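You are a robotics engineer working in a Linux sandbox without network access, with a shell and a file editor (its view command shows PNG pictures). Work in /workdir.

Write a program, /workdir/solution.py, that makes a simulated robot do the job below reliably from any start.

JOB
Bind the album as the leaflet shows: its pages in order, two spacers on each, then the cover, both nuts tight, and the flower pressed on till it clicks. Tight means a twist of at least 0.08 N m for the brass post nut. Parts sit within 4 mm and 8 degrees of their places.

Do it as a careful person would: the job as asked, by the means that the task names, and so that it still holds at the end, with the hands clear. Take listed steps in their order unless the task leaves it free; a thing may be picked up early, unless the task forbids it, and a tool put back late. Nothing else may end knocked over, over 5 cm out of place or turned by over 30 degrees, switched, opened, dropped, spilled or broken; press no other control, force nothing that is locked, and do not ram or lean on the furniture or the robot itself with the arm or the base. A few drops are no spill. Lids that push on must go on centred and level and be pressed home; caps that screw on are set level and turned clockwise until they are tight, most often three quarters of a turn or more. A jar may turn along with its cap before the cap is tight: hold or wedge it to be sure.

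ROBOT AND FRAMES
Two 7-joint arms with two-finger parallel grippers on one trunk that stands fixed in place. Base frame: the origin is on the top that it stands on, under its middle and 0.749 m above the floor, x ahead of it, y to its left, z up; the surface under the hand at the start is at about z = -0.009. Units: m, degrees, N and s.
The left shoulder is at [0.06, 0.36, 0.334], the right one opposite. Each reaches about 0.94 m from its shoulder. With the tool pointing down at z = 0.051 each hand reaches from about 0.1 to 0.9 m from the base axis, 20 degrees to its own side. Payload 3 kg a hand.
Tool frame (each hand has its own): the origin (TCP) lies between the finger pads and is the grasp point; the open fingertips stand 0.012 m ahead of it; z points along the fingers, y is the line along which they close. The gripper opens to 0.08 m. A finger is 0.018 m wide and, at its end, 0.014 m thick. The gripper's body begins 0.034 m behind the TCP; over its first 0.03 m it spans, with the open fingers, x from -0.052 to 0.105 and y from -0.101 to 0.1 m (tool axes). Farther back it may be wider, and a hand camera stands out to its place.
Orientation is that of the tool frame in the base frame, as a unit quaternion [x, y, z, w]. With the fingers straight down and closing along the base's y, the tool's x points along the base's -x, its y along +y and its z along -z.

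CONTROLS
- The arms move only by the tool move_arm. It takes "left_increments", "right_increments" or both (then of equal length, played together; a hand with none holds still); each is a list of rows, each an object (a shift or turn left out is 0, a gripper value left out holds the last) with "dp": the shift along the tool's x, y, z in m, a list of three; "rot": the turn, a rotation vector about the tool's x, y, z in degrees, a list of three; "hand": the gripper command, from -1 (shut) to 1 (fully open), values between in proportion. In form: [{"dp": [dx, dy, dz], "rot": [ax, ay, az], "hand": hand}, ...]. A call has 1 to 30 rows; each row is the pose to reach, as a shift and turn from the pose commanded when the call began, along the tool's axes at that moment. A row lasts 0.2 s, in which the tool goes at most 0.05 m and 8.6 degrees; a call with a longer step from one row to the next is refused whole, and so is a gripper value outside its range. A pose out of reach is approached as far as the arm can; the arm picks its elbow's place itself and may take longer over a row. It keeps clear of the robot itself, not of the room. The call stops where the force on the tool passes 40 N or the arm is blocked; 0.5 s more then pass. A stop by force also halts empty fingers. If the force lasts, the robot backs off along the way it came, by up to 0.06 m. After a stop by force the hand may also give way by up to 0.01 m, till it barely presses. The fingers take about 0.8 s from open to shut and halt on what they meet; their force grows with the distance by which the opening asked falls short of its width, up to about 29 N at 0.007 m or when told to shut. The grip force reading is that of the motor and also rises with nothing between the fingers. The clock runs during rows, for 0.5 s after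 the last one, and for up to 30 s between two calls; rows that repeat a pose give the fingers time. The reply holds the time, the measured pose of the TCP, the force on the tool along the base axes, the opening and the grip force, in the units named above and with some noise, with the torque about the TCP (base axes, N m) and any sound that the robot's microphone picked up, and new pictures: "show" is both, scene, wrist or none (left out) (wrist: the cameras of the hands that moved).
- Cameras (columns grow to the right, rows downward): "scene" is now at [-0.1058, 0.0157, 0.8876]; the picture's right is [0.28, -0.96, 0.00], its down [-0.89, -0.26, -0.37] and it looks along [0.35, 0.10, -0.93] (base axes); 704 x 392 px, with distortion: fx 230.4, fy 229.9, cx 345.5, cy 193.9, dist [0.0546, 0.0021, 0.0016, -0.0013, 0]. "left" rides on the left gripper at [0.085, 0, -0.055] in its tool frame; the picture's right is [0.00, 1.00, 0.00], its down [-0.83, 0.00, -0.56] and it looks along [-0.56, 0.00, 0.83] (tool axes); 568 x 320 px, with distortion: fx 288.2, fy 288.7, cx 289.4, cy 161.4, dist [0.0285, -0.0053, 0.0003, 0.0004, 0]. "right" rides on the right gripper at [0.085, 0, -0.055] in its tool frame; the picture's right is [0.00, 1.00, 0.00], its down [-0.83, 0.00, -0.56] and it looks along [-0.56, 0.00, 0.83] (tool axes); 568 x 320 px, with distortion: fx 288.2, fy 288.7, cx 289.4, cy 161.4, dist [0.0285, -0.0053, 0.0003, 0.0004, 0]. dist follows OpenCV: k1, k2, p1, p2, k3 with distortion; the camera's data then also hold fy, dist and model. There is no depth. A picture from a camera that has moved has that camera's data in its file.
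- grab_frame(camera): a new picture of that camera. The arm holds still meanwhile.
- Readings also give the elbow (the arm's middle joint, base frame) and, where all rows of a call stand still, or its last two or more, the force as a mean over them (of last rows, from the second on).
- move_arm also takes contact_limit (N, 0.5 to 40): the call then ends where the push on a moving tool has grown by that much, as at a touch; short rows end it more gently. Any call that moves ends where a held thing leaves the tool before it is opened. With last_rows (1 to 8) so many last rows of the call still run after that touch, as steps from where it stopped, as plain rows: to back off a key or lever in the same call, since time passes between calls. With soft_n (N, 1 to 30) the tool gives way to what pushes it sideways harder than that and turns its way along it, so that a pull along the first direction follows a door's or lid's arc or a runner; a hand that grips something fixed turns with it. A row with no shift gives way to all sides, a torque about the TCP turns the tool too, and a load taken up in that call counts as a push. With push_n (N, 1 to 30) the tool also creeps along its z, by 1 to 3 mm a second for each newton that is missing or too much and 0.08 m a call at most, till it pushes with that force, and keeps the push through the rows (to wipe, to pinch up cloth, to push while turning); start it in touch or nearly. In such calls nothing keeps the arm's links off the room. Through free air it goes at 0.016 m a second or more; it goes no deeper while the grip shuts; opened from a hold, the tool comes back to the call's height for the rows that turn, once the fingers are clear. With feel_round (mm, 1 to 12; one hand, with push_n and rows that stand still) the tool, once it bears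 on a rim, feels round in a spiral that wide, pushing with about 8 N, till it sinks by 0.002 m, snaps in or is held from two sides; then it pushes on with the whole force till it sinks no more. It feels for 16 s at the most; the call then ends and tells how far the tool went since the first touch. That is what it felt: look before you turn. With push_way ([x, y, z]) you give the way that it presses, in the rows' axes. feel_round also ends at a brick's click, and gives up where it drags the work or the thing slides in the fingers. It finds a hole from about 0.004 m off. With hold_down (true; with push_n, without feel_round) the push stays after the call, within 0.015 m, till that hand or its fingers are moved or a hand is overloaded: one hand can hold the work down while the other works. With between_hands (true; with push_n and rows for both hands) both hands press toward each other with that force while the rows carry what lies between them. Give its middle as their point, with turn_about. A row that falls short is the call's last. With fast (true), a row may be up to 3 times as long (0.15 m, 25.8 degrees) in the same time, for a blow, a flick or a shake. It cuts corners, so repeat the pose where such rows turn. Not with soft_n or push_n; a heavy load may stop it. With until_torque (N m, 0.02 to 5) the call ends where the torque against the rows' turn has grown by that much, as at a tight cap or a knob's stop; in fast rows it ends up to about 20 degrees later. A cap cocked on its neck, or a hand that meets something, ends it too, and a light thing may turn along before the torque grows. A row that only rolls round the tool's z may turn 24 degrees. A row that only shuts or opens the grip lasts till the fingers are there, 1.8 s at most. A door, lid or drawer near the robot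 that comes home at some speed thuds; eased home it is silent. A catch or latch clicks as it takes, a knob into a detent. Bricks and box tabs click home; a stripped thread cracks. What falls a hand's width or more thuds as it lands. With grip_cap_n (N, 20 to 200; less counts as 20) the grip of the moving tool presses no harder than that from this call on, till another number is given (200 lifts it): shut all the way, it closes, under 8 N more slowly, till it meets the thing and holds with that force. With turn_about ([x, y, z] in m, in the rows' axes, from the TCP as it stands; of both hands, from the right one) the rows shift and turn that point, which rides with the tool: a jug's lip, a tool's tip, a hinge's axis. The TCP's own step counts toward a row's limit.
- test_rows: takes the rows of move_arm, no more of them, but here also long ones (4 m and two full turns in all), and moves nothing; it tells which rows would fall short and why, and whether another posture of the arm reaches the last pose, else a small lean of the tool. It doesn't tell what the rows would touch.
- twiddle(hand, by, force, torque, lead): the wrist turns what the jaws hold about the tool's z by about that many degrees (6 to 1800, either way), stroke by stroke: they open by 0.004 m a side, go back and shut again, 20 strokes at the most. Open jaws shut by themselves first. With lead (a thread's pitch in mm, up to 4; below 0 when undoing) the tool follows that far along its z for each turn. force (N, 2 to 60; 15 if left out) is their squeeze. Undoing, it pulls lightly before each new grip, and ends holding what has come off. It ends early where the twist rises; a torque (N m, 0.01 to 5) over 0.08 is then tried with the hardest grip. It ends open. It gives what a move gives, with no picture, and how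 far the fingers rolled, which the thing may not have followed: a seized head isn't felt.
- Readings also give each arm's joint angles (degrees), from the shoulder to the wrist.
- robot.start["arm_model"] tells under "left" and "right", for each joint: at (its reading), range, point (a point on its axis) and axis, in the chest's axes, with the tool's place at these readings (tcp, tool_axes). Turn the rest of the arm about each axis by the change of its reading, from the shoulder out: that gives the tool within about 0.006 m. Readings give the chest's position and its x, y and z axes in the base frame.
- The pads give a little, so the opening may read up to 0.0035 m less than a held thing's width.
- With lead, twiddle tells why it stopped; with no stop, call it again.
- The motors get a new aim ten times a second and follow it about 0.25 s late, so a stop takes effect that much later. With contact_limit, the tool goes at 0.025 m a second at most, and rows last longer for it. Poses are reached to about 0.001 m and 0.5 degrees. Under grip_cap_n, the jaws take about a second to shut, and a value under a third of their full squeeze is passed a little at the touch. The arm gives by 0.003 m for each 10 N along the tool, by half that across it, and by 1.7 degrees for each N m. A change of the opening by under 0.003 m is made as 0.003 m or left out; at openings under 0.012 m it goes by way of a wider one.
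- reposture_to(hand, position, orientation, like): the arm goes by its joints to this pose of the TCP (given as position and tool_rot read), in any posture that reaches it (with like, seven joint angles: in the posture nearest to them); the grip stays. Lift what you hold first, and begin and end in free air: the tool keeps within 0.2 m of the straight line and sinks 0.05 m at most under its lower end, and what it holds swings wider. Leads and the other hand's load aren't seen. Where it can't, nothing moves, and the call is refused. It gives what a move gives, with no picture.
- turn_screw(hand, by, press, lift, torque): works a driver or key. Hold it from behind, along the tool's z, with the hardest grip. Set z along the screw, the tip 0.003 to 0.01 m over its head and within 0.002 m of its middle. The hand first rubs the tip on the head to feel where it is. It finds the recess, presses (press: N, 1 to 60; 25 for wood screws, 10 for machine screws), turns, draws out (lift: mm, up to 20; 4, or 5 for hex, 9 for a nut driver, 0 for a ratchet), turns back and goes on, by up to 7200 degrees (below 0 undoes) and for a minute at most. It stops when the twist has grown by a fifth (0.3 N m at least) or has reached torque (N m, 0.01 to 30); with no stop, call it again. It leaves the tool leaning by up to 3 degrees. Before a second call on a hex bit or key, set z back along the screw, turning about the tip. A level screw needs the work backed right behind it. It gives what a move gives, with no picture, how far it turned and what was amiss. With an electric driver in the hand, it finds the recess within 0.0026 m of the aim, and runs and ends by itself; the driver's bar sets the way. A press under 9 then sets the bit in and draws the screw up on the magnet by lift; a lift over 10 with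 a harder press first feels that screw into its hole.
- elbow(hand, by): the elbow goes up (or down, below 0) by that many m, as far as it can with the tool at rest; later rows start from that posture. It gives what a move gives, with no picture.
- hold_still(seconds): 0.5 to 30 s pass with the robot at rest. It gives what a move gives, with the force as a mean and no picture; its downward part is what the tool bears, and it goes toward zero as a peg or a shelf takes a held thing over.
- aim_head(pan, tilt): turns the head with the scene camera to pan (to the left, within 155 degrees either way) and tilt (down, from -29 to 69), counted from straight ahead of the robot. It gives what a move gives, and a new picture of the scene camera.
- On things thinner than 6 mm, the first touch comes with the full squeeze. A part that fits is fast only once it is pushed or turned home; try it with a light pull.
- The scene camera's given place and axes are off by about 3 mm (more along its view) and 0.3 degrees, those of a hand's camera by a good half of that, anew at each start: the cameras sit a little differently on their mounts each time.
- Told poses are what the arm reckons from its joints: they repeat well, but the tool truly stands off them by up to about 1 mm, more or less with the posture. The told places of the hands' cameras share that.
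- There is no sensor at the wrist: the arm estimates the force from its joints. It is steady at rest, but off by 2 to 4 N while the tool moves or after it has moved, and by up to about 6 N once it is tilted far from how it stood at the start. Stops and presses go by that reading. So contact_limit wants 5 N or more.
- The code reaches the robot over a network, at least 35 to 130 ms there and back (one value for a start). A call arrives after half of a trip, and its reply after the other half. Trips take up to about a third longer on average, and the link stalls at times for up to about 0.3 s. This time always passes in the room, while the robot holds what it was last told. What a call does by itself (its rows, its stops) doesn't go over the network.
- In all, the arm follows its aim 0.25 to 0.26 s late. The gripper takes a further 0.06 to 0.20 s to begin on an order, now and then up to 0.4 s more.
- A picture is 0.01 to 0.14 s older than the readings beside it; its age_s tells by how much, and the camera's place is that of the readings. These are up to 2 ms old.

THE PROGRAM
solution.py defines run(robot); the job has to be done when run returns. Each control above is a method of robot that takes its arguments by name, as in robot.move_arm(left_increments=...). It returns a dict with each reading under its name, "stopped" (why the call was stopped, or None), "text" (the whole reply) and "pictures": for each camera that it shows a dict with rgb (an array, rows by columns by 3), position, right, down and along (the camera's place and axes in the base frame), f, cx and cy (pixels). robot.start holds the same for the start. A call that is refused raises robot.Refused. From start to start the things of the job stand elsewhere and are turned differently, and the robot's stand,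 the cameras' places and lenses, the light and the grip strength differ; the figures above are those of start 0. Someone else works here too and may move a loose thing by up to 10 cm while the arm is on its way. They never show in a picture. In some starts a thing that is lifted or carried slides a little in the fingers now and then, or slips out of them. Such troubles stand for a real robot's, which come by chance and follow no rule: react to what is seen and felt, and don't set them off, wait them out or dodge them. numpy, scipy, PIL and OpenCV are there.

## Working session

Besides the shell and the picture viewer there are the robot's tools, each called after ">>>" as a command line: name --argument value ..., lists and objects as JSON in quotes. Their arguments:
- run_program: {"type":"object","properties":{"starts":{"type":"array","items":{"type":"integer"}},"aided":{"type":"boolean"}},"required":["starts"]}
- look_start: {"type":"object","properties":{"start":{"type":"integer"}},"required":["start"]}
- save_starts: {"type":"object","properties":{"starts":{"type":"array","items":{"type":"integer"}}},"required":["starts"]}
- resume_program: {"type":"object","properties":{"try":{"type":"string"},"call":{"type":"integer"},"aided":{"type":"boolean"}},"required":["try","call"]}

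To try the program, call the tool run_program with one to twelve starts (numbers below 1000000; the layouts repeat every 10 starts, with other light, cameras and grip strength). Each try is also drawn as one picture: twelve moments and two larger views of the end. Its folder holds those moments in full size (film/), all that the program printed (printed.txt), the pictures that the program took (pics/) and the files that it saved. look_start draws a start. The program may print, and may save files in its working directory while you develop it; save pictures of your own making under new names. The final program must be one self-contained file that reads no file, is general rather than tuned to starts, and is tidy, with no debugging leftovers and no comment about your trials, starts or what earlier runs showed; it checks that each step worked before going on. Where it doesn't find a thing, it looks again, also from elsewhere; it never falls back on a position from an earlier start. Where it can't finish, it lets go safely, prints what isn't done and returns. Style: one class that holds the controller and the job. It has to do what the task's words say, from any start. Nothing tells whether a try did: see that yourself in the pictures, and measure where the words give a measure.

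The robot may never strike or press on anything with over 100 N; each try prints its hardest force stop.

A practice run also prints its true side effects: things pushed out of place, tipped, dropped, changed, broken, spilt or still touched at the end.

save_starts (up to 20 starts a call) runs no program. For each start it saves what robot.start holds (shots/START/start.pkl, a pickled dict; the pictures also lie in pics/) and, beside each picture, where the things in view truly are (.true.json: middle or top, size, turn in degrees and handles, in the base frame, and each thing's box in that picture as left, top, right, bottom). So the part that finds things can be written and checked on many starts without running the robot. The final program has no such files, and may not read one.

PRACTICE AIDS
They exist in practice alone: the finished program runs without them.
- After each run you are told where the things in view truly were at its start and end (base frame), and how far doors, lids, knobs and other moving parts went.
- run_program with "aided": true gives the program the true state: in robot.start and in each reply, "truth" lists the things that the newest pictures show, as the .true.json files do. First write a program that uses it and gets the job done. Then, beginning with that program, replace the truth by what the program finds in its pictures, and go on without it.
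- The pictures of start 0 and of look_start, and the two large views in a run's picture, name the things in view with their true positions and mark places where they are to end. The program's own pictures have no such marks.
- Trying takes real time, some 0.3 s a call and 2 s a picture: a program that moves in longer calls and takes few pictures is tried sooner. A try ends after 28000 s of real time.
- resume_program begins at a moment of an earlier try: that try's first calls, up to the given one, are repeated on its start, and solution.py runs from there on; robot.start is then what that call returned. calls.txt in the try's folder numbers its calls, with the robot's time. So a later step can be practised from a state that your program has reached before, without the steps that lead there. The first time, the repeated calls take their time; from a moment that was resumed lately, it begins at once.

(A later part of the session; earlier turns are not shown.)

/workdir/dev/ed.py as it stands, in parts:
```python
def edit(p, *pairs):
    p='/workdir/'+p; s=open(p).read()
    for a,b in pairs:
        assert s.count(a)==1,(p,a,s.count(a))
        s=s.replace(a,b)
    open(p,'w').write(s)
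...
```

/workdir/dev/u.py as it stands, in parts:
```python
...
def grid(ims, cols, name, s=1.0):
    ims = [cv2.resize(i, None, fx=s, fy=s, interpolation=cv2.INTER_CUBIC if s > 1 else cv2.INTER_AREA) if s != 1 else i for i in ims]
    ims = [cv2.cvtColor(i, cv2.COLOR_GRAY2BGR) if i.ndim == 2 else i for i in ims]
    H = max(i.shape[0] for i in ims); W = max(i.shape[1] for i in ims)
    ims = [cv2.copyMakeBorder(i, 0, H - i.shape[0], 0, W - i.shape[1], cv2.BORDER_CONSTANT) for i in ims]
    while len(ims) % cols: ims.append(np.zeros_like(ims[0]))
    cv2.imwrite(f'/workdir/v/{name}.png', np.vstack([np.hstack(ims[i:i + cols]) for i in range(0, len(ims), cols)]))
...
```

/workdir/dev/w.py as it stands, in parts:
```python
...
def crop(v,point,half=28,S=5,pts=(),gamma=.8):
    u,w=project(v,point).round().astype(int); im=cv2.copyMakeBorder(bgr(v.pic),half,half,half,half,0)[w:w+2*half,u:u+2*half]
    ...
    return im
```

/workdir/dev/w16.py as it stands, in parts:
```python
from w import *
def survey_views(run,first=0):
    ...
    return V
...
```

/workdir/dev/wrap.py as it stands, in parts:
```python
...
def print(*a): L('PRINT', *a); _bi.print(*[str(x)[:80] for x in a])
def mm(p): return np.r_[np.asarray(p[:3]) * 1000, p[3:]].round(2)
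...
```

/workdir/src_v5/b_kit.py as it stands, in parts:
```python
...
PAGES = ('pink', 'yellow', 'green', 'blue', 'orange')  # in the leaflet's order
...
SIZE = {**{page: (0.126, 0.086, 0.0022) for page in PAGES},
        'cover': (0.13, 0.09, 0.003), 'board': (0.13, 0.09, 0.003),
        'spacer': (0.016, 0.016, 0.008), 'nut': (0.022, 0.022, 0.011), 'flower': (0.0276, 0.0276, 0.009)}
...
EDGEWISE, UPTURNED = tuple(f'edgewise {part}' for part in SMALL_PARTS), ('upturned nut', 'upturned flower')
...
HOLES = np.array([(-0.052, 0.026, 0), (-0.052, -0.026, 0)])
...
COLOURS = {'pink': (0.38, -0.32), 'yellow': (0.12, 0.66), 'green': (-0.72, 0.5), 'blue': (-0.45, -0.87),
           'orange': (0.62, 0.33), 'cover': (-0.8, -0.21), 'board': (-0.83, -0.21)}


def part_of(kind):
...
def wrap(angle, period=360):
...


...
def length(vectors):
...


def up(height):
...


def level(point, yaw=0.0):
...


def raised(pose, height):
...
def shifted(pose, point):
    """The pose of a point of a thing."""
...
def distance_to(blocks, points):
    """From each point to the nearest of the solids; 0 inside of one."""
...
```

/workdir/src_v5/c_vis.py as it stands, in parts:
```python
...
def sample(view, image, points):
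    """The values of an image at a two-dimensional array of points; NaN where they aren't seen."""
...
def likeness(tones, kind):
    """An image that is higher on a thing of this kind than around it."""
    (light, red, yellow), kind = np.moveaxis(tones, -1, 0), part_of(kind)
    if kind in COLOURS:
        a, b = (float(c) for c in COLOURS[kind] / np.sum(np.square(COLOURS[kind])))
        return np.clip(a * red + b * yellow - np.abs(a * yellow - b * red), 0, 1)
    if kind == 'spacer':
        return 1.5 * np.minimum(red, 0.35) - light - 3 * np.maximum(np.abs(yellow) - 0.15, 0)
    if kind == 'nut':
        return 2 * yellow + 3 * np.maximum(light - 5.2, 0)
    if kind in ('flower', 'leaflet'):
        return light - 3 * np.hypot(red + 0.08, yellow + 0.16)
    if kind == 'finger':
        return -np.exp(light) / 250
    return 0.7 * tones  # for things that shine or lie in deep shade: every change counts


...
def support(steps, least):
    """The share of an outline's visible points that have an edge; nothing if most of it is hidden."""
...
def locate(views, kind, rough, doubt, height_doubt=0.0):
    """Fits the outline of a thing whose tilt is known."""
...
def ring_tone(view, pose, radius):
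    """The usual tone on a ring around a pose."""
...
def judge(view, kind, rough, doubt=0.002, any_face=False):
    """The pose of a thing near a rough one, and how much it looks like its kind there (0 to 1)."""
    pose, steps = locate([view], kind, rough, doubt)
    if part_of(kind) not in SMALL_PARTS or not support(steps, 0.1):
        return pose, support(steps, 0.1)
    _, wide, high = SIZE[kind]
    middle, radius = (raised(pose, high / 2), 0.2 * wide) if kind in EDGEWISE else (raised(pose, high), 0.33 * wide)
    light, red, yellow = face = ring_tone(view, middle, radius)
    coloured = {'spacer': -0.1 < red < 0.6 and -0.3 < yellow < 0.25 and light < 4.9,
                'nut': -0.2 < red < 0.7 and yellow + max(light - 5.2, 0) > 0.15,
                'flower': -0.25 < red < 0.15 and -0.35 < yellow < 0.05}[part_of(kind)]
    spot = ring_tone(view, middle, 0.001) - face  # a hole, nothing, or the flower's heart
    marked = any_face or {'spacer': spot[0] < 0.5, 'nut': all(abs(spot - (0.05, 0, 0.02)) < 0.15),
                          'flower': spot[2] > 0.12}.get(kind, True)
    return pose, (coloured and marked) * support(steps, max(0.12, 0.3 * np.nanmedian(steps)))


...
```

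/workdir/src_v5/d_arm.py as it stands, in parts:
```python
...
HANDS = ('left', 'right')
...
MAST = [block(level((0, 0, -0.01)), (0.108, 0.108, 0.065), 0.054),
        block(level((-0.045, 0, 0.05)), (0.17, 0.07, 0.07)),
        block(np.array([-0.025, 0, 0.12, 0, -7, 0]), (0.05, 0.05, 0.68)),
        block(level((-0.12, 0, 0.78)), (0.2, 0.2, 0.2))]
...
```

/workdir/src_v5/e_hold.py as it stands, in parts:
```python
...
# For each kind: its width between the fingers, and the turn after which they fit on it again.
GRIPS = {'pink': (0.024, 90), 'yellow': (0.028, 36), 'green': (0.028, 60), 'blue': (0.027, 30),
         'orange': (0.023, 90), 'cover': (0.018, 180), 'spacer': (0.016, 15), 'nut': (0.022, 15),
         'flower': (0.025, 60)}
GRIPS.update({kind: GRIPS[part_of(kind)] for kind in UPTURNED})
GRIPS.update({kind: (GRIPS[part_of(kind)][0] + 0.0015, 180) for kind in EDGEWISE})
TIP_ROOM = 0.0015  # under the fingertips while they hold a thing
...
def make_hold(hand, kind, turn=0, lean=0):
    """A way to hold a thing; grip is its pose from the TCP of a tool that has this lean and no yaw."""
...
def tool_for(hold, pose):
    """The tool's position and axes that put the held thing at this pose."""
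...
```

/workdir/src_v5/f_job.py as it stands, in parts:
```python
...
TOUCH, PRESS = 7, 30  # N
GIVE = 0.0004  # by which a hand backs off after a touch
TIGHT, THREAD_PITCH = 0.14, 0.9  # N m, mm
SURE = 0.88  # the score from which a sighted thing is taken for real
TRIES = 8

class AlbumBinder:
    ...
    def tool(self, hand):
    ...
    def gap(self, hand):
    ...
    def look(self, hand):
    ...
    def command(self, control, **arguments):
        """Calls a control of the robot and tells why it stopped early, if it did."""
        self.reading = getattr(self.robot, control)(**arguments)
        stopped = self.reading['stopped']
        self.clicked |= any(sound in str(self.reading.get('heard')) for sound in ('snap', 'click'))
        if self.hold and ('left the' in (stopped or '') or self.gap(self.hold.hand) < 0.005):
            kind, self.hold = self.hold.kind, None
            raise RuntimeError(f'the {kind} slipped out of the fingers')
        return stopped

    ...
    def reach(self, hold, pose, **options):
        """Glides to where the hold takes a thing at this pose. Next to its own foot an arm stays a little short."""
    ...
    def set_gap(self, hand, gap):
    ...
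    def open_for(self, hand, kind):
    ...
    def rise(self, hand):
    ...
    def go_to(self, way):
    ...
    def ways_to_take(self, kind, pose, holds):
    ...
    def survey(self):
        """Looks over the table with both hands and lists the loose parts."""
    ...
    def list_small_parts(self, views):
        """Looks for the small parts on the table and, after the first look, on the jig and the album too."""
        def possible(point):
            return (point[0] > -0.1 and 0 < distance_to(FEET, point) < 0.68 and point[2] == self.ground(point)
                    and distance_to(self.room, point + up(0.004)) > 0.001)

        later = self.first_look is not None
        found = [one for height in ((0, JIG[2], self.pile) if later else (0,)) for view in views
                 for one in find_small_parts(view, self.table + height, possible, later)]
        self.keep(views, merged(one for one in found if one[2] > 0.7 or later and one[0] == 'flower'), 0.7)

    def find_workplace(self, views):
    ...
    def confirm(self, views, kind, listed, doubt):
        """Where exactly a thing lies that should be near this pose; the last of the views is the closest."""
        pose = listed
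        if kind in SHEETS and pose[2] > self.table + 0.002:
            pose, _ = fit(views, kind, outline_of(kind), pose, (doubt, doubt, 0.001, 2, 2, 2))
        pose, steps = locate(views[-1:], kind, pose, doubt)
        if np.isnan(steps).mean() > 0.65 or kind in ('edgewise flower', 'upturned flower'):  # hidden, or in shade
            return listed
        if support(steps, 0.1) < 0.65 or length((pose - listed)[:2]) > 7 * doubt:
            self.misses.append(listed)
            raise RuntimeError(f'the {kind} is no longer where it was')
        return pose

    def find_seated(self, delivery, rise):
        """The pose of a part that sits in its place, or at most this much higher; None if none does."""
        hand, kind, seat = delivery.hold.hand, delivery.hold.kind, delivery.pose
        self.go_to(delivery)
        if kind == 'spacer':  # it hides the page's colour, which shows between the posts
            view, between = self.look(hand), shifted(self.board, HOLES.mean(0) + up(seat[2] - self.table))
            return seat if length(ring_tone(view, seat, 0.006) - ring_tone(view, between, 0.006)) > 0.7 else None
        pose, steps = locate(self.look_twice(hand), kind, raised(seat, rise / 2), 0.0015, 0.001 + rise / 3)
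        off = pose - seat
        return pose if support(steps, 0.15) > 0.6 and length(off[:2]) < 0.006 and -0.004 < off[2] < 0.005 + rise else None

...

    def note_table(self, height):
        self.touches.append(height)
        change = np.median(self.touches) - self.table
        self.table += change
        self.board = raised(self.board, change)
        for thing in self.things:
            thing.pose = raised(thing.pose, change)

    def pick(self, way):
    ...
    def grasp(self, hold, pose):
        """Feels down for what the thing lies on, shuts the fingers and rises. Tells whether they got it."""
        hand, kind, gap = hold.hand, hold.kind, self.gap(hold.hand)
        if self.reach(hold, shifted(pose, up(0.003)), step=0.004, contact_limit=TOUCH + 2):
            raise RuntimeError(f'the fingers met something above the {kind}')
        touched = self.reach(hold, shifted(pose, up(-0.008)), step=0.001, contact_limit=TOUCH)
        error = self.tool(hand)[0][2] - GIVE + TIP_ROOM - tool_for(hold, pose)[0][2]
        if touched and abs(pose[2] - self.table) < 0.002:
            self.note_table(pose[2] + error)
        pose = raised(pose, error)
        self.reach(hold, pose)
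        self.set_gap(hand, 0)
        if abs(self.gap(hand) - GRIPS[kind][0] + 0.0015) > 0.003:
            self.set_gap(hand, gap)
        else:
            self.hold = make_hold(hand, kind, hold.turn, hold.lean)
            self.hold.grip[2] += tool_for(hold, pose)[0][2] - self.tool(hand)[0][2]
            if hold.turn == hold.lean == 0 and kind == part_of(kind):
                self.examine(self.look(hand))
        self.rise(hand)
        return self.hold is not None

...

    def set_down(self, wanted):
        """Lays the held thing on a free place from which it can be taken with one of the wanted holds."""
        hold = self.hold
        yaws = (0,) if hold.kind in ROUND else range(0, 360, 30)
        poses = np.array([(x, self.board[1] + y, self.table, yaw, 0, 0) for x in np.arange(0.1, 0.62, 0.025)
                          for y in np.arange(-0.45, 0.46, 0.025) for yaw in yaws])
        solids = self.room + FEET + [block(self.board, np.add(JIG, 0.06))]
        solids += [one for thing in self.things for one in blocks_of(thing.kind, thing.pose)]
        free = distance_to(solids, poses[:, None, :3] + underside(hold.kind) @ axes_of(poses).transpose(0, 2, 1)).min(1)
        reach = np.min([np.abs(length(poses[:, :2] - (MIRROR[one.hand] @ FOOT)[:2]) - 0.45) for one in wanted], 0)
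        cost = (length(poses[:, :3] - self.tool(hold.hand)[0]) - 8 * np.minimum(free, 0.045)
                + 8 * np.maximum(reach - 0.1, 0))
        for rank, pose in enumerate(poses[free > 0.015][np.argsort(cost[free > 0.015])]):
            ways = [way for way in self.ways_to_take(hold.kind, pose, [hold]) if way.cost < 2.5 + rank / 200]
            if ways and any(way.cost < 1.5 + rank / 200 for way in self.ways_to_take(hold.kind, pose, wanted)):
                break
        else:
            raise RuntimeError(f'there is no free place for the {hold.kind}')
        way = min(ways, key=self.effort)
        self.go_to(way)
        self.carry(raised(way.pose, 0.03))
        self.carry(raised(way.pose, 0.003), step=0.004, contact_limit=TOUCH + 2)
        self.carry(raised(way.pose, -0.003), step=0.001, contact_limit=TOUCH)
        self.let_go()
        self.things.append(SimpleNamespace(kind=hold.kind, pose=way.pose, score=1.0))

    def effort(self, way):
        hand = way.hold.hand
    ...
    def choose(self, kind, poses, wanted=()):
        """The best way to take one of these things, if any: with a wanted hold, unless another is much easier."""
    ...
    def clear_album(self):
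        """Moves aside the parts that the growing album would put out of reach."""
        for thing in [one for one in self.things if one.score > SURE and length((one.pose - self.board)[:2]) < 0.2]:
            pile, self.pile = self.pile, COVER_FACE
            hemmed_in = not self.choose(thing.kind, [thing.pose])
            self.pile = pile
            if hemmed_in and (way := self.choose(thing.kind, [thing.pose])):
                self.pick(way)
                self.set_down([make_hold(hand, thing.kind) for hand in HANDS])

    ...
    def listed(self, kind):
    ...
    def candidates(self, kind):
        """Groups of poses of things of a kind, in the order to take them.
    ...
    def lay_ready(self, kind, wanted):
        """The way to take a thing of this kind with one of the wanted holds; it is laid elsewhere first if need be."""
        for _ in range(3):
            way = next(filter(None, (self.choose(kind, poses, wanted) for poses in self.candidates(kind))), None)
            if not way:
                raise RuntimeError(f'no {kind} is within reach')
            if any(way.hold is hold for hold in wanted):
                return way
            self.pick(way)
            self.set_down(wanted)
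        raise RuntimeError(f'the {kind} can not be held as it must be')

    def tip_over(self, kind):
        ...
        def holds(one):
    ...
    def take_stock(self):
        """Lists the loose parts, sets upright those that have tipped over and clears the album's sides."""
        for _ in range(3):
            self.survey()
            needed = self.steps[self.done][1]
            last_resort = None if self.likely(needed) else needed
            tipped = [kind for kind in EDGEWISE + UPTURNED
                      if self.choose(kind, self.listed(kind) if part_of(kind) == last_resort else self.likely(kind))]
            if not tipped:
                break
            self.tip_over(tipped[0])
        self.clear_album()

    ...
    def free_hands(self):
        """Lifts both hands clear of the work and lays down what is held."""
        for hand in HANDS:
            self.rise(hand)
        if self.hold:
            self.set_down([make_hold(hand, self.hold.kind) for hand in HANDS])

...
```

```bash
cd /workdir; grep -n "thing nut" runs/026_start78/log.txt | cut -c1-100 | head -12; grep -n "thing nut" runs/022_start58/log.txt | cut -c1-100 | head -2;  W=200 ./lg 026_78 845 862; cat dev/w33.py dev/w19.py
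```

```text
56:    thing nut [ 156.88 -400.78   -6.66    0.      0.      0.  ] 1.00
58:    thing nut [  18.35 -193.79   -6.66    0.      0.      0.  ] 0.73
131:    thing nut [ 156.55 -400.64   -6.66    0.      0.      0.  ] 1.00
134:    thing nut [  17.2  -193.77   -6.66    0.      0.      0.  ] 0.70
207:    thing nut [ 157.06 -400.55   -6.9     0.      0.      0.  ] 1.00
217:    thing nut [  17.85 -193.42   -6.9     0.      0.      0.  ] 0.74
383:    thing nut [ 156.84 -400.75   -6.9     0.      0.      0.  ] 1.00
385:    thing nut [  18.45 -193.51   -6.9     0.      0.      0.  ] 0.73
1334:    thing nut [ 165.05 -392.64   -7.      0.      0.      0.  ] 1.00
53:    thing nut [ 273.81 -556.32   -7.58    0.      0.      0.  ] 1.00
57:    thing nut [ 158.02 -400.19   -7.58    0.      0.      0.  ] 1.00
 #845 rep right {} t 1272.7 [ 254.8 -443.6 107.8] F [-3.0, 0.2, 0.0] T -0.1 gap 0.08 q [-20 9 -6 152 4 75 0] 
 #846 right {n: 1, hand: -0.2} t 1273.8 [ 254.5 -444.9 107.6] F [-2.9, -0.2, 0.7] T -0.09 gap 0.0315 q [-20 9 -6 152 4 75 0] 
 #847 grab_frame right
 fit nut [ 164.72 -391.8 -7. 330. 0. 0. ] d [-0.34 0.84 0. 0. 0. 0. ] sup 1.00/1.00 vis 1.00 med 0.88
 #848 right {n: 5, dp: [0.7, 0.9, 119.3]} t 1275.6 [ 171.6 -395.6 43.4] F [-2.0, -0.7, 0.6] T -0.09 gap 0.0315 q [-19 15 -4 166 8 55 -1] TEXT right hand out of reach, approached as far as the arm can:
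 #849 grab_frame right
 fit nut [ 166.4 -393.41 -7. 330. 0. 0. ] d [ 1.68 -1.62 0. 0. 0. 0. ] sup 1.00/0.90 vis 1.00 med 0.66
 #850 right {cl: 9, n: 8, dp: [-23.5, -0.7, 16.6]} t 1277.9 [ 170.2 -395.5 14.9] F [-1.9, -0.7, 1.0] T 0.03 gap 0.0315 q [-19 23 -3 164 9 50 -3] 
 #851 right {cl: 7, n: 12, dp: [-9.7, -0.1, 5.8]} t 1280.0 [ 171. -395.5 10.9] F [-0.9, 0.0, 0.9] T 0.03 gap 0.0315 q [-20 24 -3 164 10 49 -3] STOP stopped in row 7 the force on the tool changed by as
 #852 right {n: 1, dp: [1.0, -0.5, -0.5]} t 1280.9 [ 170.1 -395.8 12. ] F [-1.5, 0.9, 0.5] T -0.11 gap 0.0315 q [-20 23 -3 164 9 49 -3] 
 #853 right {n: 1, hand: -1.0} t 1281.9 [ 170.1 -395.7 11.9] F [-1.4, 0.9, 0.0] T -0.04 gap 0.0206 q [-19 24 -3 163 9 50 -3] 
 #854 right {n: 3, dp: [24.9, -0.1, -16.7]} t 1283.1 [ 170.5 -396.3 42.1] F [-1.4, -0.8, -0.1] T -0.35 gap 0.0206 q [-19 16 -4 166 8 55 -1] 
 #855 right {n: 6, dp: [0.1, 0.2, -118.1]} t 1284.9 [ 255.5 -444.9 108. ] F [-2.4, 0.6, -2.0] T -0.12 gap 0.0206 q [-20 9 -6 152 4 75 1] 
SET_DOWN [call 855 t 1284.9 cpu 428]
 #856 rep right {} t 1287.9 [ 490.1 -504.1 107.9] F [-2.0, 0.1, -0.1] T 0.02 gap 0.0206 q [-34 39 14 101 1 96 11] 
 #857 right {n: 5, dp: [0.6, 0.4, 119.4]} t 1289.5 [ 403.5 -454. 41.9] F [-2.1, -0.1, 0.4] T 0.05 gap 0.0205 q [-34 35 14 123 2 78 10] 
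 #858 right {cl: 9, n: 7, dp: [-23.2, -0.0, 14.6]} t 1291.5 [ 404.9 -454.2 14.2] F [-1.9, -0.2, 1.5] T 0.21 gap 0.0205 q [-33 39 13 121 2 76 10] 
 #859 right {cl: 7, n: 6, dp: [-4.5, -0.5, 3.6]} t 1293.4 [ 404.6 -453.9 11.8] F [-2.9, 0.9, 1.8] T 0.17 gap 0.0206 q [-33 40 13 120 1 76 10] STOP stopped in row 6 the force on the tool changed by as 
LET_GO [call 859 t 1293.4 cpu 429]
 #860 right {n: 1, hand: -0.2} t 1294.4 [ 404.6 -453.9 11.8] F [-2.2, 0.8, 1.2] T 0.19 gap 0.0317 q [-33 40 13 121 1 76 10] 
 #861 right {n: 3, dp: [24.9, -0.1, -16.8]} t 1295.5 [ 404.2 -454.1 41.6] F [-2.1, -0.2, -0.9] T -0.18 gap 0.0317 q [-33 35 13 122 2 79 10] 
 #862 right {n: 6, dp: [-0.3, 0.4, -118.8]} t 1297.3 [ 490.3 -503.6 108.5] F [-1.3, 0.1, 0.2] T -0.07 gap 0.0317 q [-32 39 12 101 2 96 11] 
PICK right nut turn 0 lean 0 [ 400. -451.95 -7. 420. 0. 0. ] cost 0.00 [call 862 t 1297.3 cpu 430]
from w20 import *
ims=[]
for run,call,P in (('026_68',195,(.39,-.118,0)),('026_78',815,(.15,-.405,0))):
    V=survey_views(run,call); P=np.array(P)
    vs=[v for v in V if np.isfinite(sample(v,v.tones,P[None,None])).all()]
    vs=sorted(vs,key=lambda v:length(v.position-P))[:4]; print(len(vs))
    ims+=[crop(v,P,80,2,[P[None]]) for v in (vs*4)[:4]]
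grid(ims,4,'a')
from w16 import *
def things(run,k=0):
    log=open(f'/workdir/runs/{run.replace("_","_start")}/log.txt').read().split('SURVEY cpu')[k+1]
    return [(kind,np.array(p.split(),float)/(1000,1000,1000,1,1,1)) for kind,p in re.findall(r'    thing ([a-z ]+) \[(.*?)\]',log)]
def edgewise(part,pose,view):
    wide,_,thick=SIZE[part]; ray=(view.position-pose[:3]-up(wide/2))@axes_of(pose); ray/=length(ray)
    radial=round_edge(up(0),1)[:,:3]@rot_y(90); axial=np.outer(-np.sign(ray[0]*(radial@ray)),(1,0,0))
    n=np.cross(ray,np.cross(radial+axial,ray))
    return np.c_[radial*wide/2+axial*thick/2+up(wide/2),n/length(n)[:,None],np.zeros(len(n))]
def strength(vs,part,outs,pose,px=1.0):
    out=[]
    for v,o in zip(vs,outs):
        s=contrasts(v,likeness(v.tones,part),o,pose[None],px*length(pose[:3]-v.position)/v.f)[0]; out.append(np.nanmean(np.tanh(2*s)))
    return np.mean(out)
def rep(V,part,P,tag):
    vs=nearest_views(V,on(P,outline_of(part)[:,:3]*2))
    p,s=fit(vs,part,outline_of(part),P,(.002,.002,0,10*(part=='flower'))); f=strength(vs,part,[outline_of(part)]*4,p); f2=np.nanmean(np.tanh(2*s))
    E=[]
    for yaw in range(0,180,30):
        q=level(p[:3],yaw); outs=[edgewise(part,q,v) for v in vs]; q,s=fit(vs,part,outs,q,(.002,.002,0,8)); E.append((strength(vs,part,outs,q),np.nanmean(np.tanh(2*s)),q[3]))
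    sp=[]
    for v in vs:
        q,_=judge(v,part,p,.0007); q=raised(q,SIZE[part][2]); sp.append((ring_tone(v,q,.001)-ring_tone(v,q,.33*SIZE[part][0]))[0])
    print(tag,part,len(vs),'flat %.2f %.2f edge %.2f %.2f @%d'%(f,f2,*max(E)),np.round(sp,2) if part!='spacer' else '',flush=True)
if __name__=='__main__':
    V=survey_views('023_57',226)
    for part,x,y,tag in (('nut',.248,-.028,'EDGE'),('nut',.220,-.149,'OVER'),('spacer',.3495,-.1517,'EDGE')): rep(V,part,level((x,y,-.0091)),tag)
    V=survey_views('023_56',279)
    for part,x,y,tag in (('nut',.175,.034,'EDGE'),('nut',.525,.084,'OVER'),('flower',.425,.084,'OVER')): rep(V,part,level((x,y,-.0061)),tag)
    rep(survey_views('022_51',507),'spacer',level((.270,-.606,-.0075)),'EDGE')
    for r in (50,51,52,53,54,55,58,59):
        V=survey_views(f'022_{r}'); T=things(f'022_{r}')
        for part,n in (('nut',2),('flower',r%2),('spacer',1)):
            for k,P in [t for t in T if t[0]==part][:n]: rep(V,k,P,r)
```

```bash
cd /workdir/dev; cat > w42.py <<'E'
from w20 import *
ims=[]
for run,call,P in (('026_78',0,(.274,-.556,-.007)),('022_58',0,(.274,-.556,-.007)),('026_78',0,(.018,-.1937,-.007))):
    V=survey_views(run,call); P=np.array(P)
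    vs=[v for v in V if np.isfinite(sample(v,v.tones,P[None,None])).all()]
    vs=sorted(vs,key=lambda v:length(v.position-P))[:4]; print(run,len(vs))
    for v in vs:
        p,s=judge(v,'nut',level(P)); m=raised(p,.011); f=ring_tone(v,m,.0073); st=locate([v],'nut',p,.001)[1]
        print('  ',mm(p)[:2],'%.2f'%s,'face',f,'spot',ring_tone(v,m,.001)-f,'around',ring_tone(v,p,.025),'sup %.2f med %.2f'%(support(st,.1),np.nanmedian(st)))
    ims+=[crop(v,P,30,4) for v in (vs*4)[:4]]
grid(ims,4,'a')
E
OMP_NUM_THREADS=1 python3 w42.py
```

```text
026_78 3
   [ 271.89 -555.62] 0.00 face [ 5.488 -0.136 -0.168] spot [-0.002 -0.001 -0.005] around [ 5.191 -0.002 -0.004] sup 1.00 med 0.53
   [ 272.   -554.93] 1.00 face [5.238 0.033 0.296] spot [-0.002  0.008  0.031] around [5.078 0.007 0.014] sup 1.00 med 0.59
   [ 271.88 -556.29] 0.00 face [ 5.458 -0.13  -0.171] spot [ 0.001 -0.009 -0.018] around [ 5.23   0.002 -0.003] sup 0.97 med 0.39
022_58 3
   [ 274.14 -555.89] 1.00 face [ 5.4   -0.116  0.156] spot [-0.005 -0.01   0.011] around [4.991 0.025 0.023] sup 1.00 med 0.78
   [ 272.52 -557.09] 1.00 face [5.011 0.157 0.386] spot [-0.001  0.014  0.04 ] around [4.838 0.041 0.058] sup 1.00 med 0.54
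   [ 273.49 -554.98] 1.00 face [ 5.439 -0.127  0.15 ] spot [ 0.002 -0.002 -0.001] around [5.132 0.023 0.017] sup 1.00 med 0.82
026_78 3
   [  22.57 -193.4 ] 0.80 face [4.642 0.131 0.716] spot [ 0.027 -0.009 -0.039] around [4.74  0.03  0.091] sup 0.80 med 0.76
   [  22.36 -185.27] 0.73 face [4.821 0.121 0.654] spot [0.002 0.    0.007] around [4.907 0.023 0.091] sup 0.77 med 0.77
   [  22.55 -184.28] 0.59 face [4.942 0.123 0.651] spot [0.003 0.004 0.02 ] around [5.005 0.038 0.1  ] sup 0.59 med 1.15
```

View /workdir/v/a.png

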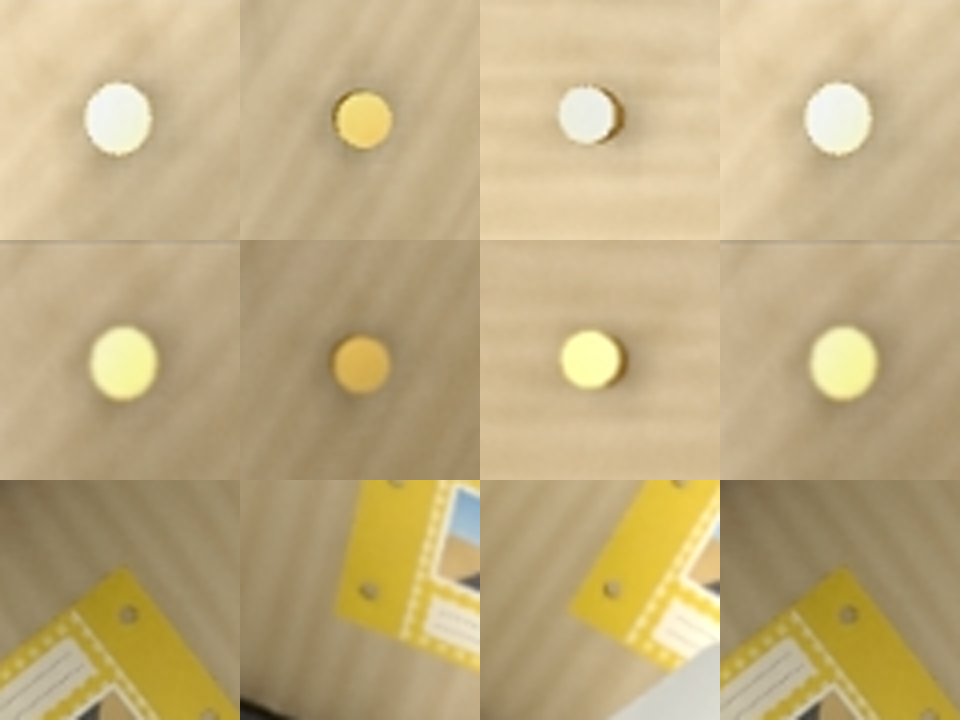

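```bash
cd /workdir; for c in 587 629 753 801 850; do W=150 ./lg 026_62 $c $((c+9)) | grep "grab\|fit spacer\|PRINT" | head -5; done; W=150 ./lg 022_52 577 587 | grep "grab\|fit spacer\|PRINT"
```

```text
 #587 grab_frame right
 #593 grab_frame left
 fit spacer [ 73.04 -14.11 -4.6 345. 0. 0. ] d [ 0.74 -0.23 0. 0. 0. 0. ] sup 1.00/1.00 vis 1.00 med 0.96
 #595 grab_frame left
 fit spacer [ 73.14 -13.8 -4.6 345. 0. 0. ] d [0.1 0.3 0. 0. 0. 0. ] sup 0.63/0.33 vis 1.00 med 0.21
 #633 grab_frame left
 fit spacer [ 72.65 -14.07 -4.6 345. 0. 0. ] d [0.47 0.18 0. 0. 0. 0. ] sup 0.97/0.87 vis 1.00 med 0.92
 #635 grab_frame left
 fit spacer [ 69.8 -14.08 -4.6 345. 0. 0. ] d [-2.85 -0.01 0. 0. 0. 0. ] sup 0.53/0.27 vis 1.00 med 0.17
PRINT Trouble with the near spacer on the orange page: the spacer is no longer where it was
 #757 grab_frame right
 fit spacer [ 72.85 -14.28 -4.59 0. 0. 0. ] d [ 0.37 0.4 -0. 0. 0. 0. ] sup 0.90/0.83 vis 1.00 med 0.74
 #759 grab_frame right
 fit spacer [ 74.12 -16.18 -4.59 0. 0. 0. ] d [ 1.27 -1.91 0. 0. 0. 0. ] sup 0.50/0.13 vis 1.00 med 0.09
PRINT Trouble with the near spacer on the orange page: the spacer is no longer where it was
 #805 grab_frame left
 fit spacer [ 73. -13.86 -4.59 345. 0. 0. ] d [ 0.1 0.78 -0. 0. 0. 0. ] sup 1.00/1.00 vis 1.00 med 0.90
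 #807 grab_frame left
 fit spacer [ 74.04 -13.9 -4.59 345. 0. 0. ] d [ 1.04 -0.04 0. 0. 0. 0. ] sup 0.63/0.33 vis 1.00 med 0.27
PRINT Trouble with the near spacer on the orange page: the spacer is no longer where it was
 #854 grab_frame right
 fit spacer [ 73.27 -14.14 -4.59 0. 0. 0. ] d [ 0.55 -0.1 -0. 0. 0. 0. ] sup 0.90/0.83 vis 1.00 med 0.81
 #856 grab_frame right
 fit spacer [ 78.63 -13.04 -4.59 0. 0. 0. ] d [5.37 1.1 0. 0. 0. 0. ] sup 0.67/0.30 vis 1.00 med 0.23
 #581 grab_frame left
 fit spacer [ 71.35 -14.1 -0.8 345. 0. 0. ] d [ 1.15 -0.39 0. 0. 0. 0. ] sup 0.97/0.80 vis 1.00 med 0.81
 #583 grab_frame left
 fit spacer [ 76.25 -12.03 -0.8 345. 0. 0. ] d [4.89 2.07 0. 0. 0. 0. ] sup 0.83/0.47 vis 1.00 med 0.36
```

```bash
cd /workdir; C=2 S=1 ./pp 026_62 593 595 854 856
```

```text
(no output)
```

View /workdir/v/a.png

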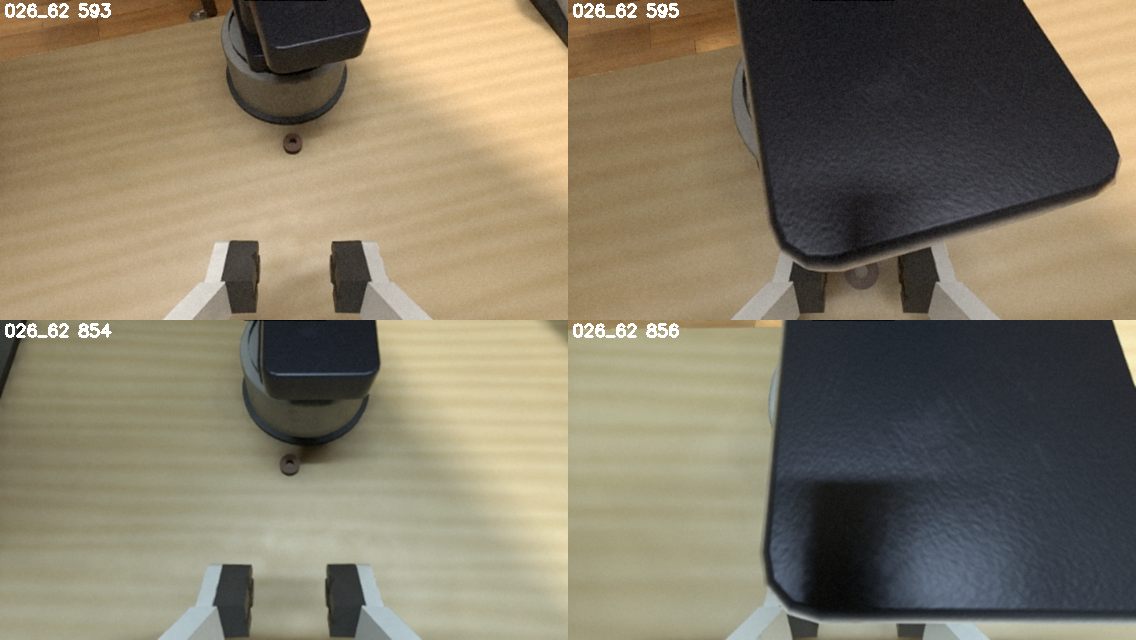

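```bash
cd /workdir/dev; cat > w43.py <<'E'
import glob,re,numpy as np
G={}
for f in sorted(glob.glob('/workdir/runs/02[0-6]_start*/log.txt')):
    cur=None
    for l in open(f):
        if m:=re.match(r'PICK \w+ ([a-z ]+) turn (\d+) lean (-?\d+)',l): cur=(m.group(1),int(m.group(2))%180 if m.group(1) in('pink','orange') else 0)
        if cur and "'hand': -1.0" in l: G.setdefault(cur,[]).append(float(re.search(r'gap (\S+)',l).group(1))*1000); cur=None
for k in sorted(G): print(k,len(G[k]),np.percentile(G[k],[0,10,50,90,100]).round(1))
for f in sorted(glob.glob('/workdir/runs/02[26]_start*/log.txt')):
    t=open(f).read(); a=float(re.search(r'SURVEY cpu \S+ table (\S+)',t).group(1))*1000
    b=[float(x.split()[2]) for x in re.findall(r'PICK \w+ spacer turn 0 lean 0 \[(.*?)\]',t)]
    print(f[14:25].replace('_start','_'),'%.1f'%(a-np.median(b)),end='; ')
E
python3 w43.py; cat ed.py
```

```text
('blue', 0) 41 [24.4 24.8 25.1 25.3 25.5]
('cover', 0) 23 [16.9 17.  17.2 17.4 17.5]
('edgewise flower', 0) 5 [23.8 23.8 23.9 24.4 24.6]
('edgewise nut', 0) 34 [20.3 20.5 20.8 21.1 21.2]
('edgewise spacer', 0) 3 [ 0.   3.  14.9 15.1 15.1]
('flower', 0) 37 [23.4 23.6 23.8 24.  24.2]
('green', 0) 31 [26.  26.2 26.4 26.6 26.7]
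('nut', 0) 77 [20.2 20.5 20.9 21.1 21.3]
('orange', 0) 28 [20.9 21.  21.1 21.3 21.5]
('orange', 90) 8 [20.9 21.  21.2 21.2 21.3]
('pink', 0) 41 [ 0.  22.3 22.4 22.6 22.7]
('pink', 90) 6 [ 0.  12.3 24.7 24.8 24.9]
('spacer', 0) 441 [ 0.  14.4 14.7 15.  15.4]
('upturned nut', 0) 16 [20.2 20.3 20.8 21.1 21.1]
('yellow', 0) 44 [ 0.  25.8 26.  26.2 26.4]
022_50 2.2; 022_51 -0.3; 022_52 1.5; 022_53 1.2; 022_54 -0.6; 022_55 0.6; 022_56 2.3; 022_57 -0.3; 022_58 2.3; 022_59 0.4; 022_64 3.7; 022_66 0.6; 026_60 0.9; 026_61 0.7; 026_62 2.7; 026_63 1.9; 026_65 0.8; 026_67 1.2; 026_68 0.7; 026_69 1.2; 026_74 1.5; 026_76 -1.2; 026_78 0.3; 026_86 nan; def edit(p, *pairs):
    p='/workdir/'+p; s=open(p).read()
    for a,b in pairs:
        assert s.count(a)==1,(p,a,s.count(a))
        s=s.replace(a,b)
    open(p,'w').write(s)
def between(p, a, b, new):
    p='/workdir/'+p; s=open(p).read(); i=s.index(a); j=s.index(b,i) if b else len(s)
    open(p,'w').write(s[:i]+new+s[j:])
numpy/_core/fromnumeric.py:3860: RuntimeWarning: Mean of empty slice.
  return _methods._mean(a, axis=axis, dtype=dtype,
numpy/_core/_methods.py:144: RuntimeWarning: invalid value encountered in scalar divide
  ret = ret.dtype.type(ret / rcount)
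```

```bash
cd /workdir/dev; cat > e50.py <<'E'
from ed import *
edit('src/c_vis.py',
 ("return 2 * yellow + 3 * np.maximum(light - 5.2, 0)","return 2 * np.maximum(yellow, 0) + 3 * np.maximum(light - GLARE, 0)"),
 ("'nut': -0.2 < red < 0.7 and yellow + max(light - 5.2, 0) > 0.15,","'nut': -0.2 < red < 0.7 and likeness(face, 'nut') > 0.3,"))
edit('src/b_kit.py',
 ("'board': (-0.83, -0.21)}\n","'board': (-0.83, -0.21)}\nGLARE = 5.2  # the log brightness from which brass loses its colour\n"))
edit('src/e_hold.py',
 ("'pink': (0.024, 90)","'pink': (0.025, 90)"),
 ("[0] + 0.0015, 180) for kind in EDGEWISE","[0] + 0.0015, 30) for kind in EDGEWISE"))
edit('src/f_job.py',
 ("TRIES = 8","TRIES = 10"),
 ("or later and one[0] == 'flower'), 0.7)","or later and one[0] == 'flower'),\n                  0.7 - 0.03 * self.setbacks)"),
 ("""        if np.isnan(steps).mean() > 0.65 or kind in ('edgewise flower', 'upturned flower'):  # hidden, or in shade
""","""        hidden = (np.isnan(steps).mean() > 0.65
                  or distance_to(MAST, np.linspace(views[-1].position, listed[:3], 30)).min() < 0.005)
        if hidden or kind in ('edgewise flower', 'upturned flower'):  # these fade in the hand's shade
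"""),
 ("""        if kind == 'spacer':  # it hides the page's colour, which shows between the posts
            view, between = self.look(hand), shifted(self.board, HOLES.mean(0) + up(seat[2] - self.table))
            return seat if length(ring_tone(view, seat, 0.006) - ring_tone(view, between, 0.006)) > 0.7 else None
""","""        if kind == 'spacer':  # it shows its outline and hides the page's colour
            view = self.look(hand)
            bare = likeness(ring_tone(view, raised(seat, 0.004), 0.0055), PAGES[self.done // 3])
            return seat if support(locate([view], kind, seat, 0.001)[1], 0.3) > bare else None
"""),
 ("""    def note_table(self, height):
        self.touches.append(height)
        change = np.median(self.touches) - self.table
        self.table += change
        self.board = raised(self.board, change)
        for thing in self.things:
            thing.pose = raised(thing.pose, change)
""","""    def touch_down(self, hold, pose, depth=0.008):
        \"\"\"Feels for what a thing lies on and gives its pose by that. A touch on the table also corrects its height.\"\"\"
        touched = self.reach(hold, shifted(pose, up(-depth)), step=0.001, contact_limit=TOUCH)
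        felt = raised(pose, self.tool(hold.hand)[0][2] - GIVE + TIP_ROOM - tool_for(hold, pose)[0][2])
        if touched and abs(pose[2] - self.table) < 0.002:
            self.touches.append(felt[2])
            change = np.median(self.touches) - self.table
            self.table += change
            self.board = raised(self.board, change)
            for thing in self.things:
                thing.pose = raised(thing.pose, change)
        return felt

    def feel_table(self):
        hold = make_hold('right', 'spacer')
        way, _ = self.free_place(hold, [hold])
        self.go_to(way)
        self.open_for(hold.hand, hold.kind)
        for _ in range(2):
            pose = raised(way.pose, self.table - way.pose[2])
            self.reach(hold, raised(pose, 0.008))
            self.touch_down(hold, pose, 0.015)
        self.rise(hold.hand)
"""),
 ("""        touched = self.reach(hold, shifted(pose, up(-0.008)), step=0.001, contact_limit=TOUCH)
        error = self.tool(hand)[0][2] - GIVE + TIP_ROOM - tool_for(hold, pose)[0][2]
        if touched and abs(pose[2] - self.table) < 0.002:
            self.note_table(pose[2] + error)
        pose = raised(pose, error)
        self.reach(hold, pose)
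        self.set_gap(hand, 0)
        if abs(self.gap(hand) - GRIPS[kind][0] + 0.0015) > 0.003:
            self.set_gap(hand, gap)
        else:
            self.hold = make_hold(hand, kind, hold.turn, hold.lean)
""","""        pose = self.touch_down(hold, pose)
        self.reach(hold, pose)
        self.set_gap(hand, 0)
        turn, width = hold.turn, GRIPS[kind][0]
        if kind in EDGEWISE:  # it swivels until the pads lie on its rim or on its faces
            on_faces = self.gap(hand) < SIZE[kind][0] + 0.002
            turn, width = (turn // 180 * 180 + 90, SIZE[kind][0]) if on_faces else (turn - wrap(turn, 180), width)
        if abs(self.gap(hand) + PAD_GIVE - width) > 0.003:
            self.set_gap(hand, gap)
        else:
            self.hold = make_hold(hand, kind, turn, hold.lean)
"""),
 ("self.gap(self.hold.hand) < 0.005)","self.gap(self.hold.hand) < 0.004)"),
 ("GIVE = 0.0004  # by which a hand backs off after a touch\n","GIVE = 0.0004  # by which a hand backs off after a touch\nPAD_GIVE = 0.0015  # by which the opening reads less than a held thing's width\n"),
 ('''    def set_down(self, wanted):
        """Lays the held thing on a free place from which it can be taken with one of the wanted holds."""
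        hold = self.hold
''','''    def free_place(self, hold, wanted):
        """The way to lay a thing on a free place of the table, and the way to take it from there with a wanted hold."""
'''),
 ("""            if ways and any(way.cost < 1.5 + rank / 200 for way in self.ways_to_take(hold.kind, pose, wanted)):
                break
        else:
            raise RuntimeError(f'there is no free place for the {hold.kind}')
        way = min(ways, key=self.effort)
""","""            again = ways and [way for way in self.ways_to_take(hold.kind, pose, wanted) if way.cost < 1.5 + rank / 200]
            if again:
                return min(ways, key=self.effort), min(again, key=self.effort)
        raise RuntimeError(f'there is no free place for the {hold.kind}')

    def set_down(self, wanted=None):
        \"\"\"Lays the held thing on a free place and gives the way to take it again, with a wanted or a plain hold.\"\"\"
        hold = self.hold
        way, again = self.free_place(hold, wanted or [make_hold(hand, hold.kind) for hand in HANDS])
"""),
 ("""pose=way.pose, score=1.0))
""","""pose=way.pose, score=1.0))
        return again
"""),
 ("self.set_down([make_hold(hand, thing.kind) for hand in HANDS])","self.set_down()"),
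 ("self.set_down([make_hold(hand, self.hold.kind) for hand in HANDS])","self.set_down()"),
 ("""        for _ in range(3):
            way = next(filter(None, (self.choose(kind, poses, wanted) for poses in self.candidates(kind))), None)
            if not way:
                raise RuntimeError(f'no {kind} is within reach')
            if any(way.hold is hold for hold in wanted):
                return way
            self.pick(way)
            self.set_down(wanted)
        raise RuntimeError(f'the {kind} can not be held as it must be')
""","""        way = next(filter(None, (self.choose(kind, poses, wanted) for poses in self.candidates(kind))), None)
        if not way:
            raise RuntimeError(f'no {kind} is within reach')
        if any(way.hold is hold for hold in wanted):
            return way
        self.pick(way)
        return self.set_down(wanted)
"""),
 ("""            self.survey()
            needed =""","""            self.survey()
            if not self.touches:
                self.feel_table()
            needed ="""))
E
python3 e50.py; cat mock.py | head -70; cat x1.py; cat w16.py | head -20
```

```text
import sys,time,glob,pickle
exec(''.join(open(f).read() for f in sorted(glob.glob('/workdir/src/[a-f]_*.py'))))
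import tv
np.set_printoptions(suppress=True,linewidth=220,precision=3,legacy='1.25')
class R:
    class Refused(Exception): pass
    start={}
def judge(view,kind,pose,doubt=0,any_face=0): return pose,1.0
def find_pins(views,rough,tips,h): return rough
class Mock(AlbumBinder):
    def __init__(s,L,jit=0):
        AlbumBinder.__init__(s,R); s.q={h:PARKED for h in HANDS}; s.g={h:.08 for h in HANDS}; s.n=0; s.nrep=0; s.out=[]
        T=tv.truth(L); s.board=[p for k,p in T if k=='board'][0].astype(float)
        lf=[p for k,p in T if k=='leaflet']; lf=lf[0] if lf else shifted(s.board,(0,.25,0))
        lf=lf.copy(); lf[3]=wrap(lf[3]+90,90)-90
        s.room=MAST+surroundings(s.board,lf); s.things=[SimpleNamespace(kind=k,pose=p,score=1) for k,p in T if k not in('board','leaflet')]
        if L==9: s.things.append(SimpleNamespace(kind='flower',pose=level((.2,-.6,0)),score=1))
        s.reading={'text':'click','stopped':None}
    def joints(s,h): return s.q[h]
    def tool(s,h): o,a=link_frames(h,s.q[h]); return o[0,7],a[0,7]
    def gap(s,h): return s.g[h]
    def look(s,h): return None
    def unfold(s): pass
    def survey(s): pass
    def depth_below(s,a): return .006
    def find_seated(s,d,rise): s.go_to(d); s.look_twice(d.hold.hand); return d.pose
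    def set_on(s,aim): s.clicked=True; s.carry(aim); return .006
    def confirm(s,views,kind,pose,doubt): s.kind=kind; return pose
    def note_table(s,v): pass
    def examine(s,v): return True
    def set_gap(s,h,g): s.g[h]=g or GRIPS[s.kind][0]-.001
    def command(s,c,**k):
        if c=='twiddle': s.out.append(str(s.q[k['hand']].round().astype(int))); return 'twist'
        s.nrep+=1; s.q[k['hand']]=np.array(k['like'])
    def glide(s,h,p,axes=None,step=0,**o):
        p0,a0=s.tool(h); axes=a0 if axes is None else axes; p=p.copy(); p[2]=max(p[2],.012)
        for x in np.linspace(p0,p,4)[1:]: s.q[h]=follow(h,s.q[h][None],x,axes)[0]
    def pick(s,way):
        s.out.append(f"{way.hold.kind[:3]}:{way.hold.hand[0]}{way.hold.turn if way.hold.turn else ''}{'/%d'%way.hold.lean if way.hold.lean else ''}({way.cost:.1f})"); AlbumBinder.pick(s,way)
    def set_down(s,w): s.out.append('>'); AlbumBinder.set_down(s,w)
if __name__=='__main__':
  for L in map(int,sys.argv[1:]):
    t=time.time(); m=Mock(L); m.bind(); print('L',L,'cpu %.0f'%(time.time()-t),'rep',m.nrep,' '.join(m.out),flush=True)
def upset(d, kind, times):
    """dev: makes a part stand on edge or lie upside down"""
    first = [make_hold(h, kind, 0, -30) for h in HANDS]
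    d.pick(d.lay_ready(kind, first))
    for k in (f'edgewise {kind}', f'upturned {kind}')[:times]:
        holds = [make_hold(h, k) for h in HANDS]
        if k in UPTURNED: d.pick(d.lay_ready(e, [make_hold(h, e) for h in HANDS]))
        d.hold = make_hold(d.hold.hand, k, 0, 52); d.hold.grip[0] = -0.0106
        d.set_down(holds); e = k
def drop_on_album(d, kind, place):
    way = d.fetch(kind, d.deliveries(kind, np.r_[place, 0.07]))
    d.hold = None; d.open_for(way.hold.hand, kind)
def experiment(d):
    d.persist('a', d.get_ready)
    d.persist('b', d.add, *d.steps[0][1:])
    for kind, times in (('flower', 1 + int(d.board[1] > 0)), ('nut', 2), ('nut', 1), ('spacer', 1), ('spacer', 1)):
        try: upset(d, kind, times)
        except RuntimeError as e: L('RESULT', kind, e); d.free_hands(); d.survey()
    drop_on_album(d, 'spacer', [(-0.033, 0.005),(-0.05,0),(-0.03,-0.03),(0.02,0.035)][int(abs(d.board[0])*1e4)%4])
    L('RESULT staged', d.robot.n)
    for _ in range(3): d.persist('stock', d.take_stock)
    for step in d.steps[1:3]: d.persist(step[0], d.add, *step[1:])
    d.survey()
from w import *
def survey_views(run,first=0):
    d='/workdir/runs/'+run.replace('_','_start')
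    calls=[int(m.group(1)) for l in open(d+'/log.txt') if (m:=re.match(r'  #(\d+) grab_frame',l)) and int(m.group(1))>=first][:12]
    pics=[loadpic(picpath(run,c)) for c in calls]; me=[mount_error_of(pics[:6]),mount_error_of(pics[6:])]
    V=[make_view(p,.08,me[i//6]) for i,p in enumerate(pics)]
    for v,p in zip(V,pics): v.pic=p
    return V
if __name__=='__main__':
    V=survey_views('019_46'); ims=[]
    for P in (level((.3452,.2952,-.0096)),level((.220,.6318,-.0096))):
        for v in nearest_views(V,on(P,outline_of('spacer')[:,:3]*2)):
            p,s=judge(v,'spacer',P,.0007); f=ring_tone(v,raised(p,.008),.0053); print(s,f,ring_tone(v,raised(p,.008),.001)-f); ims.append(crop(v,P[:3],20,4))
    grid(ims,8,'a')
```

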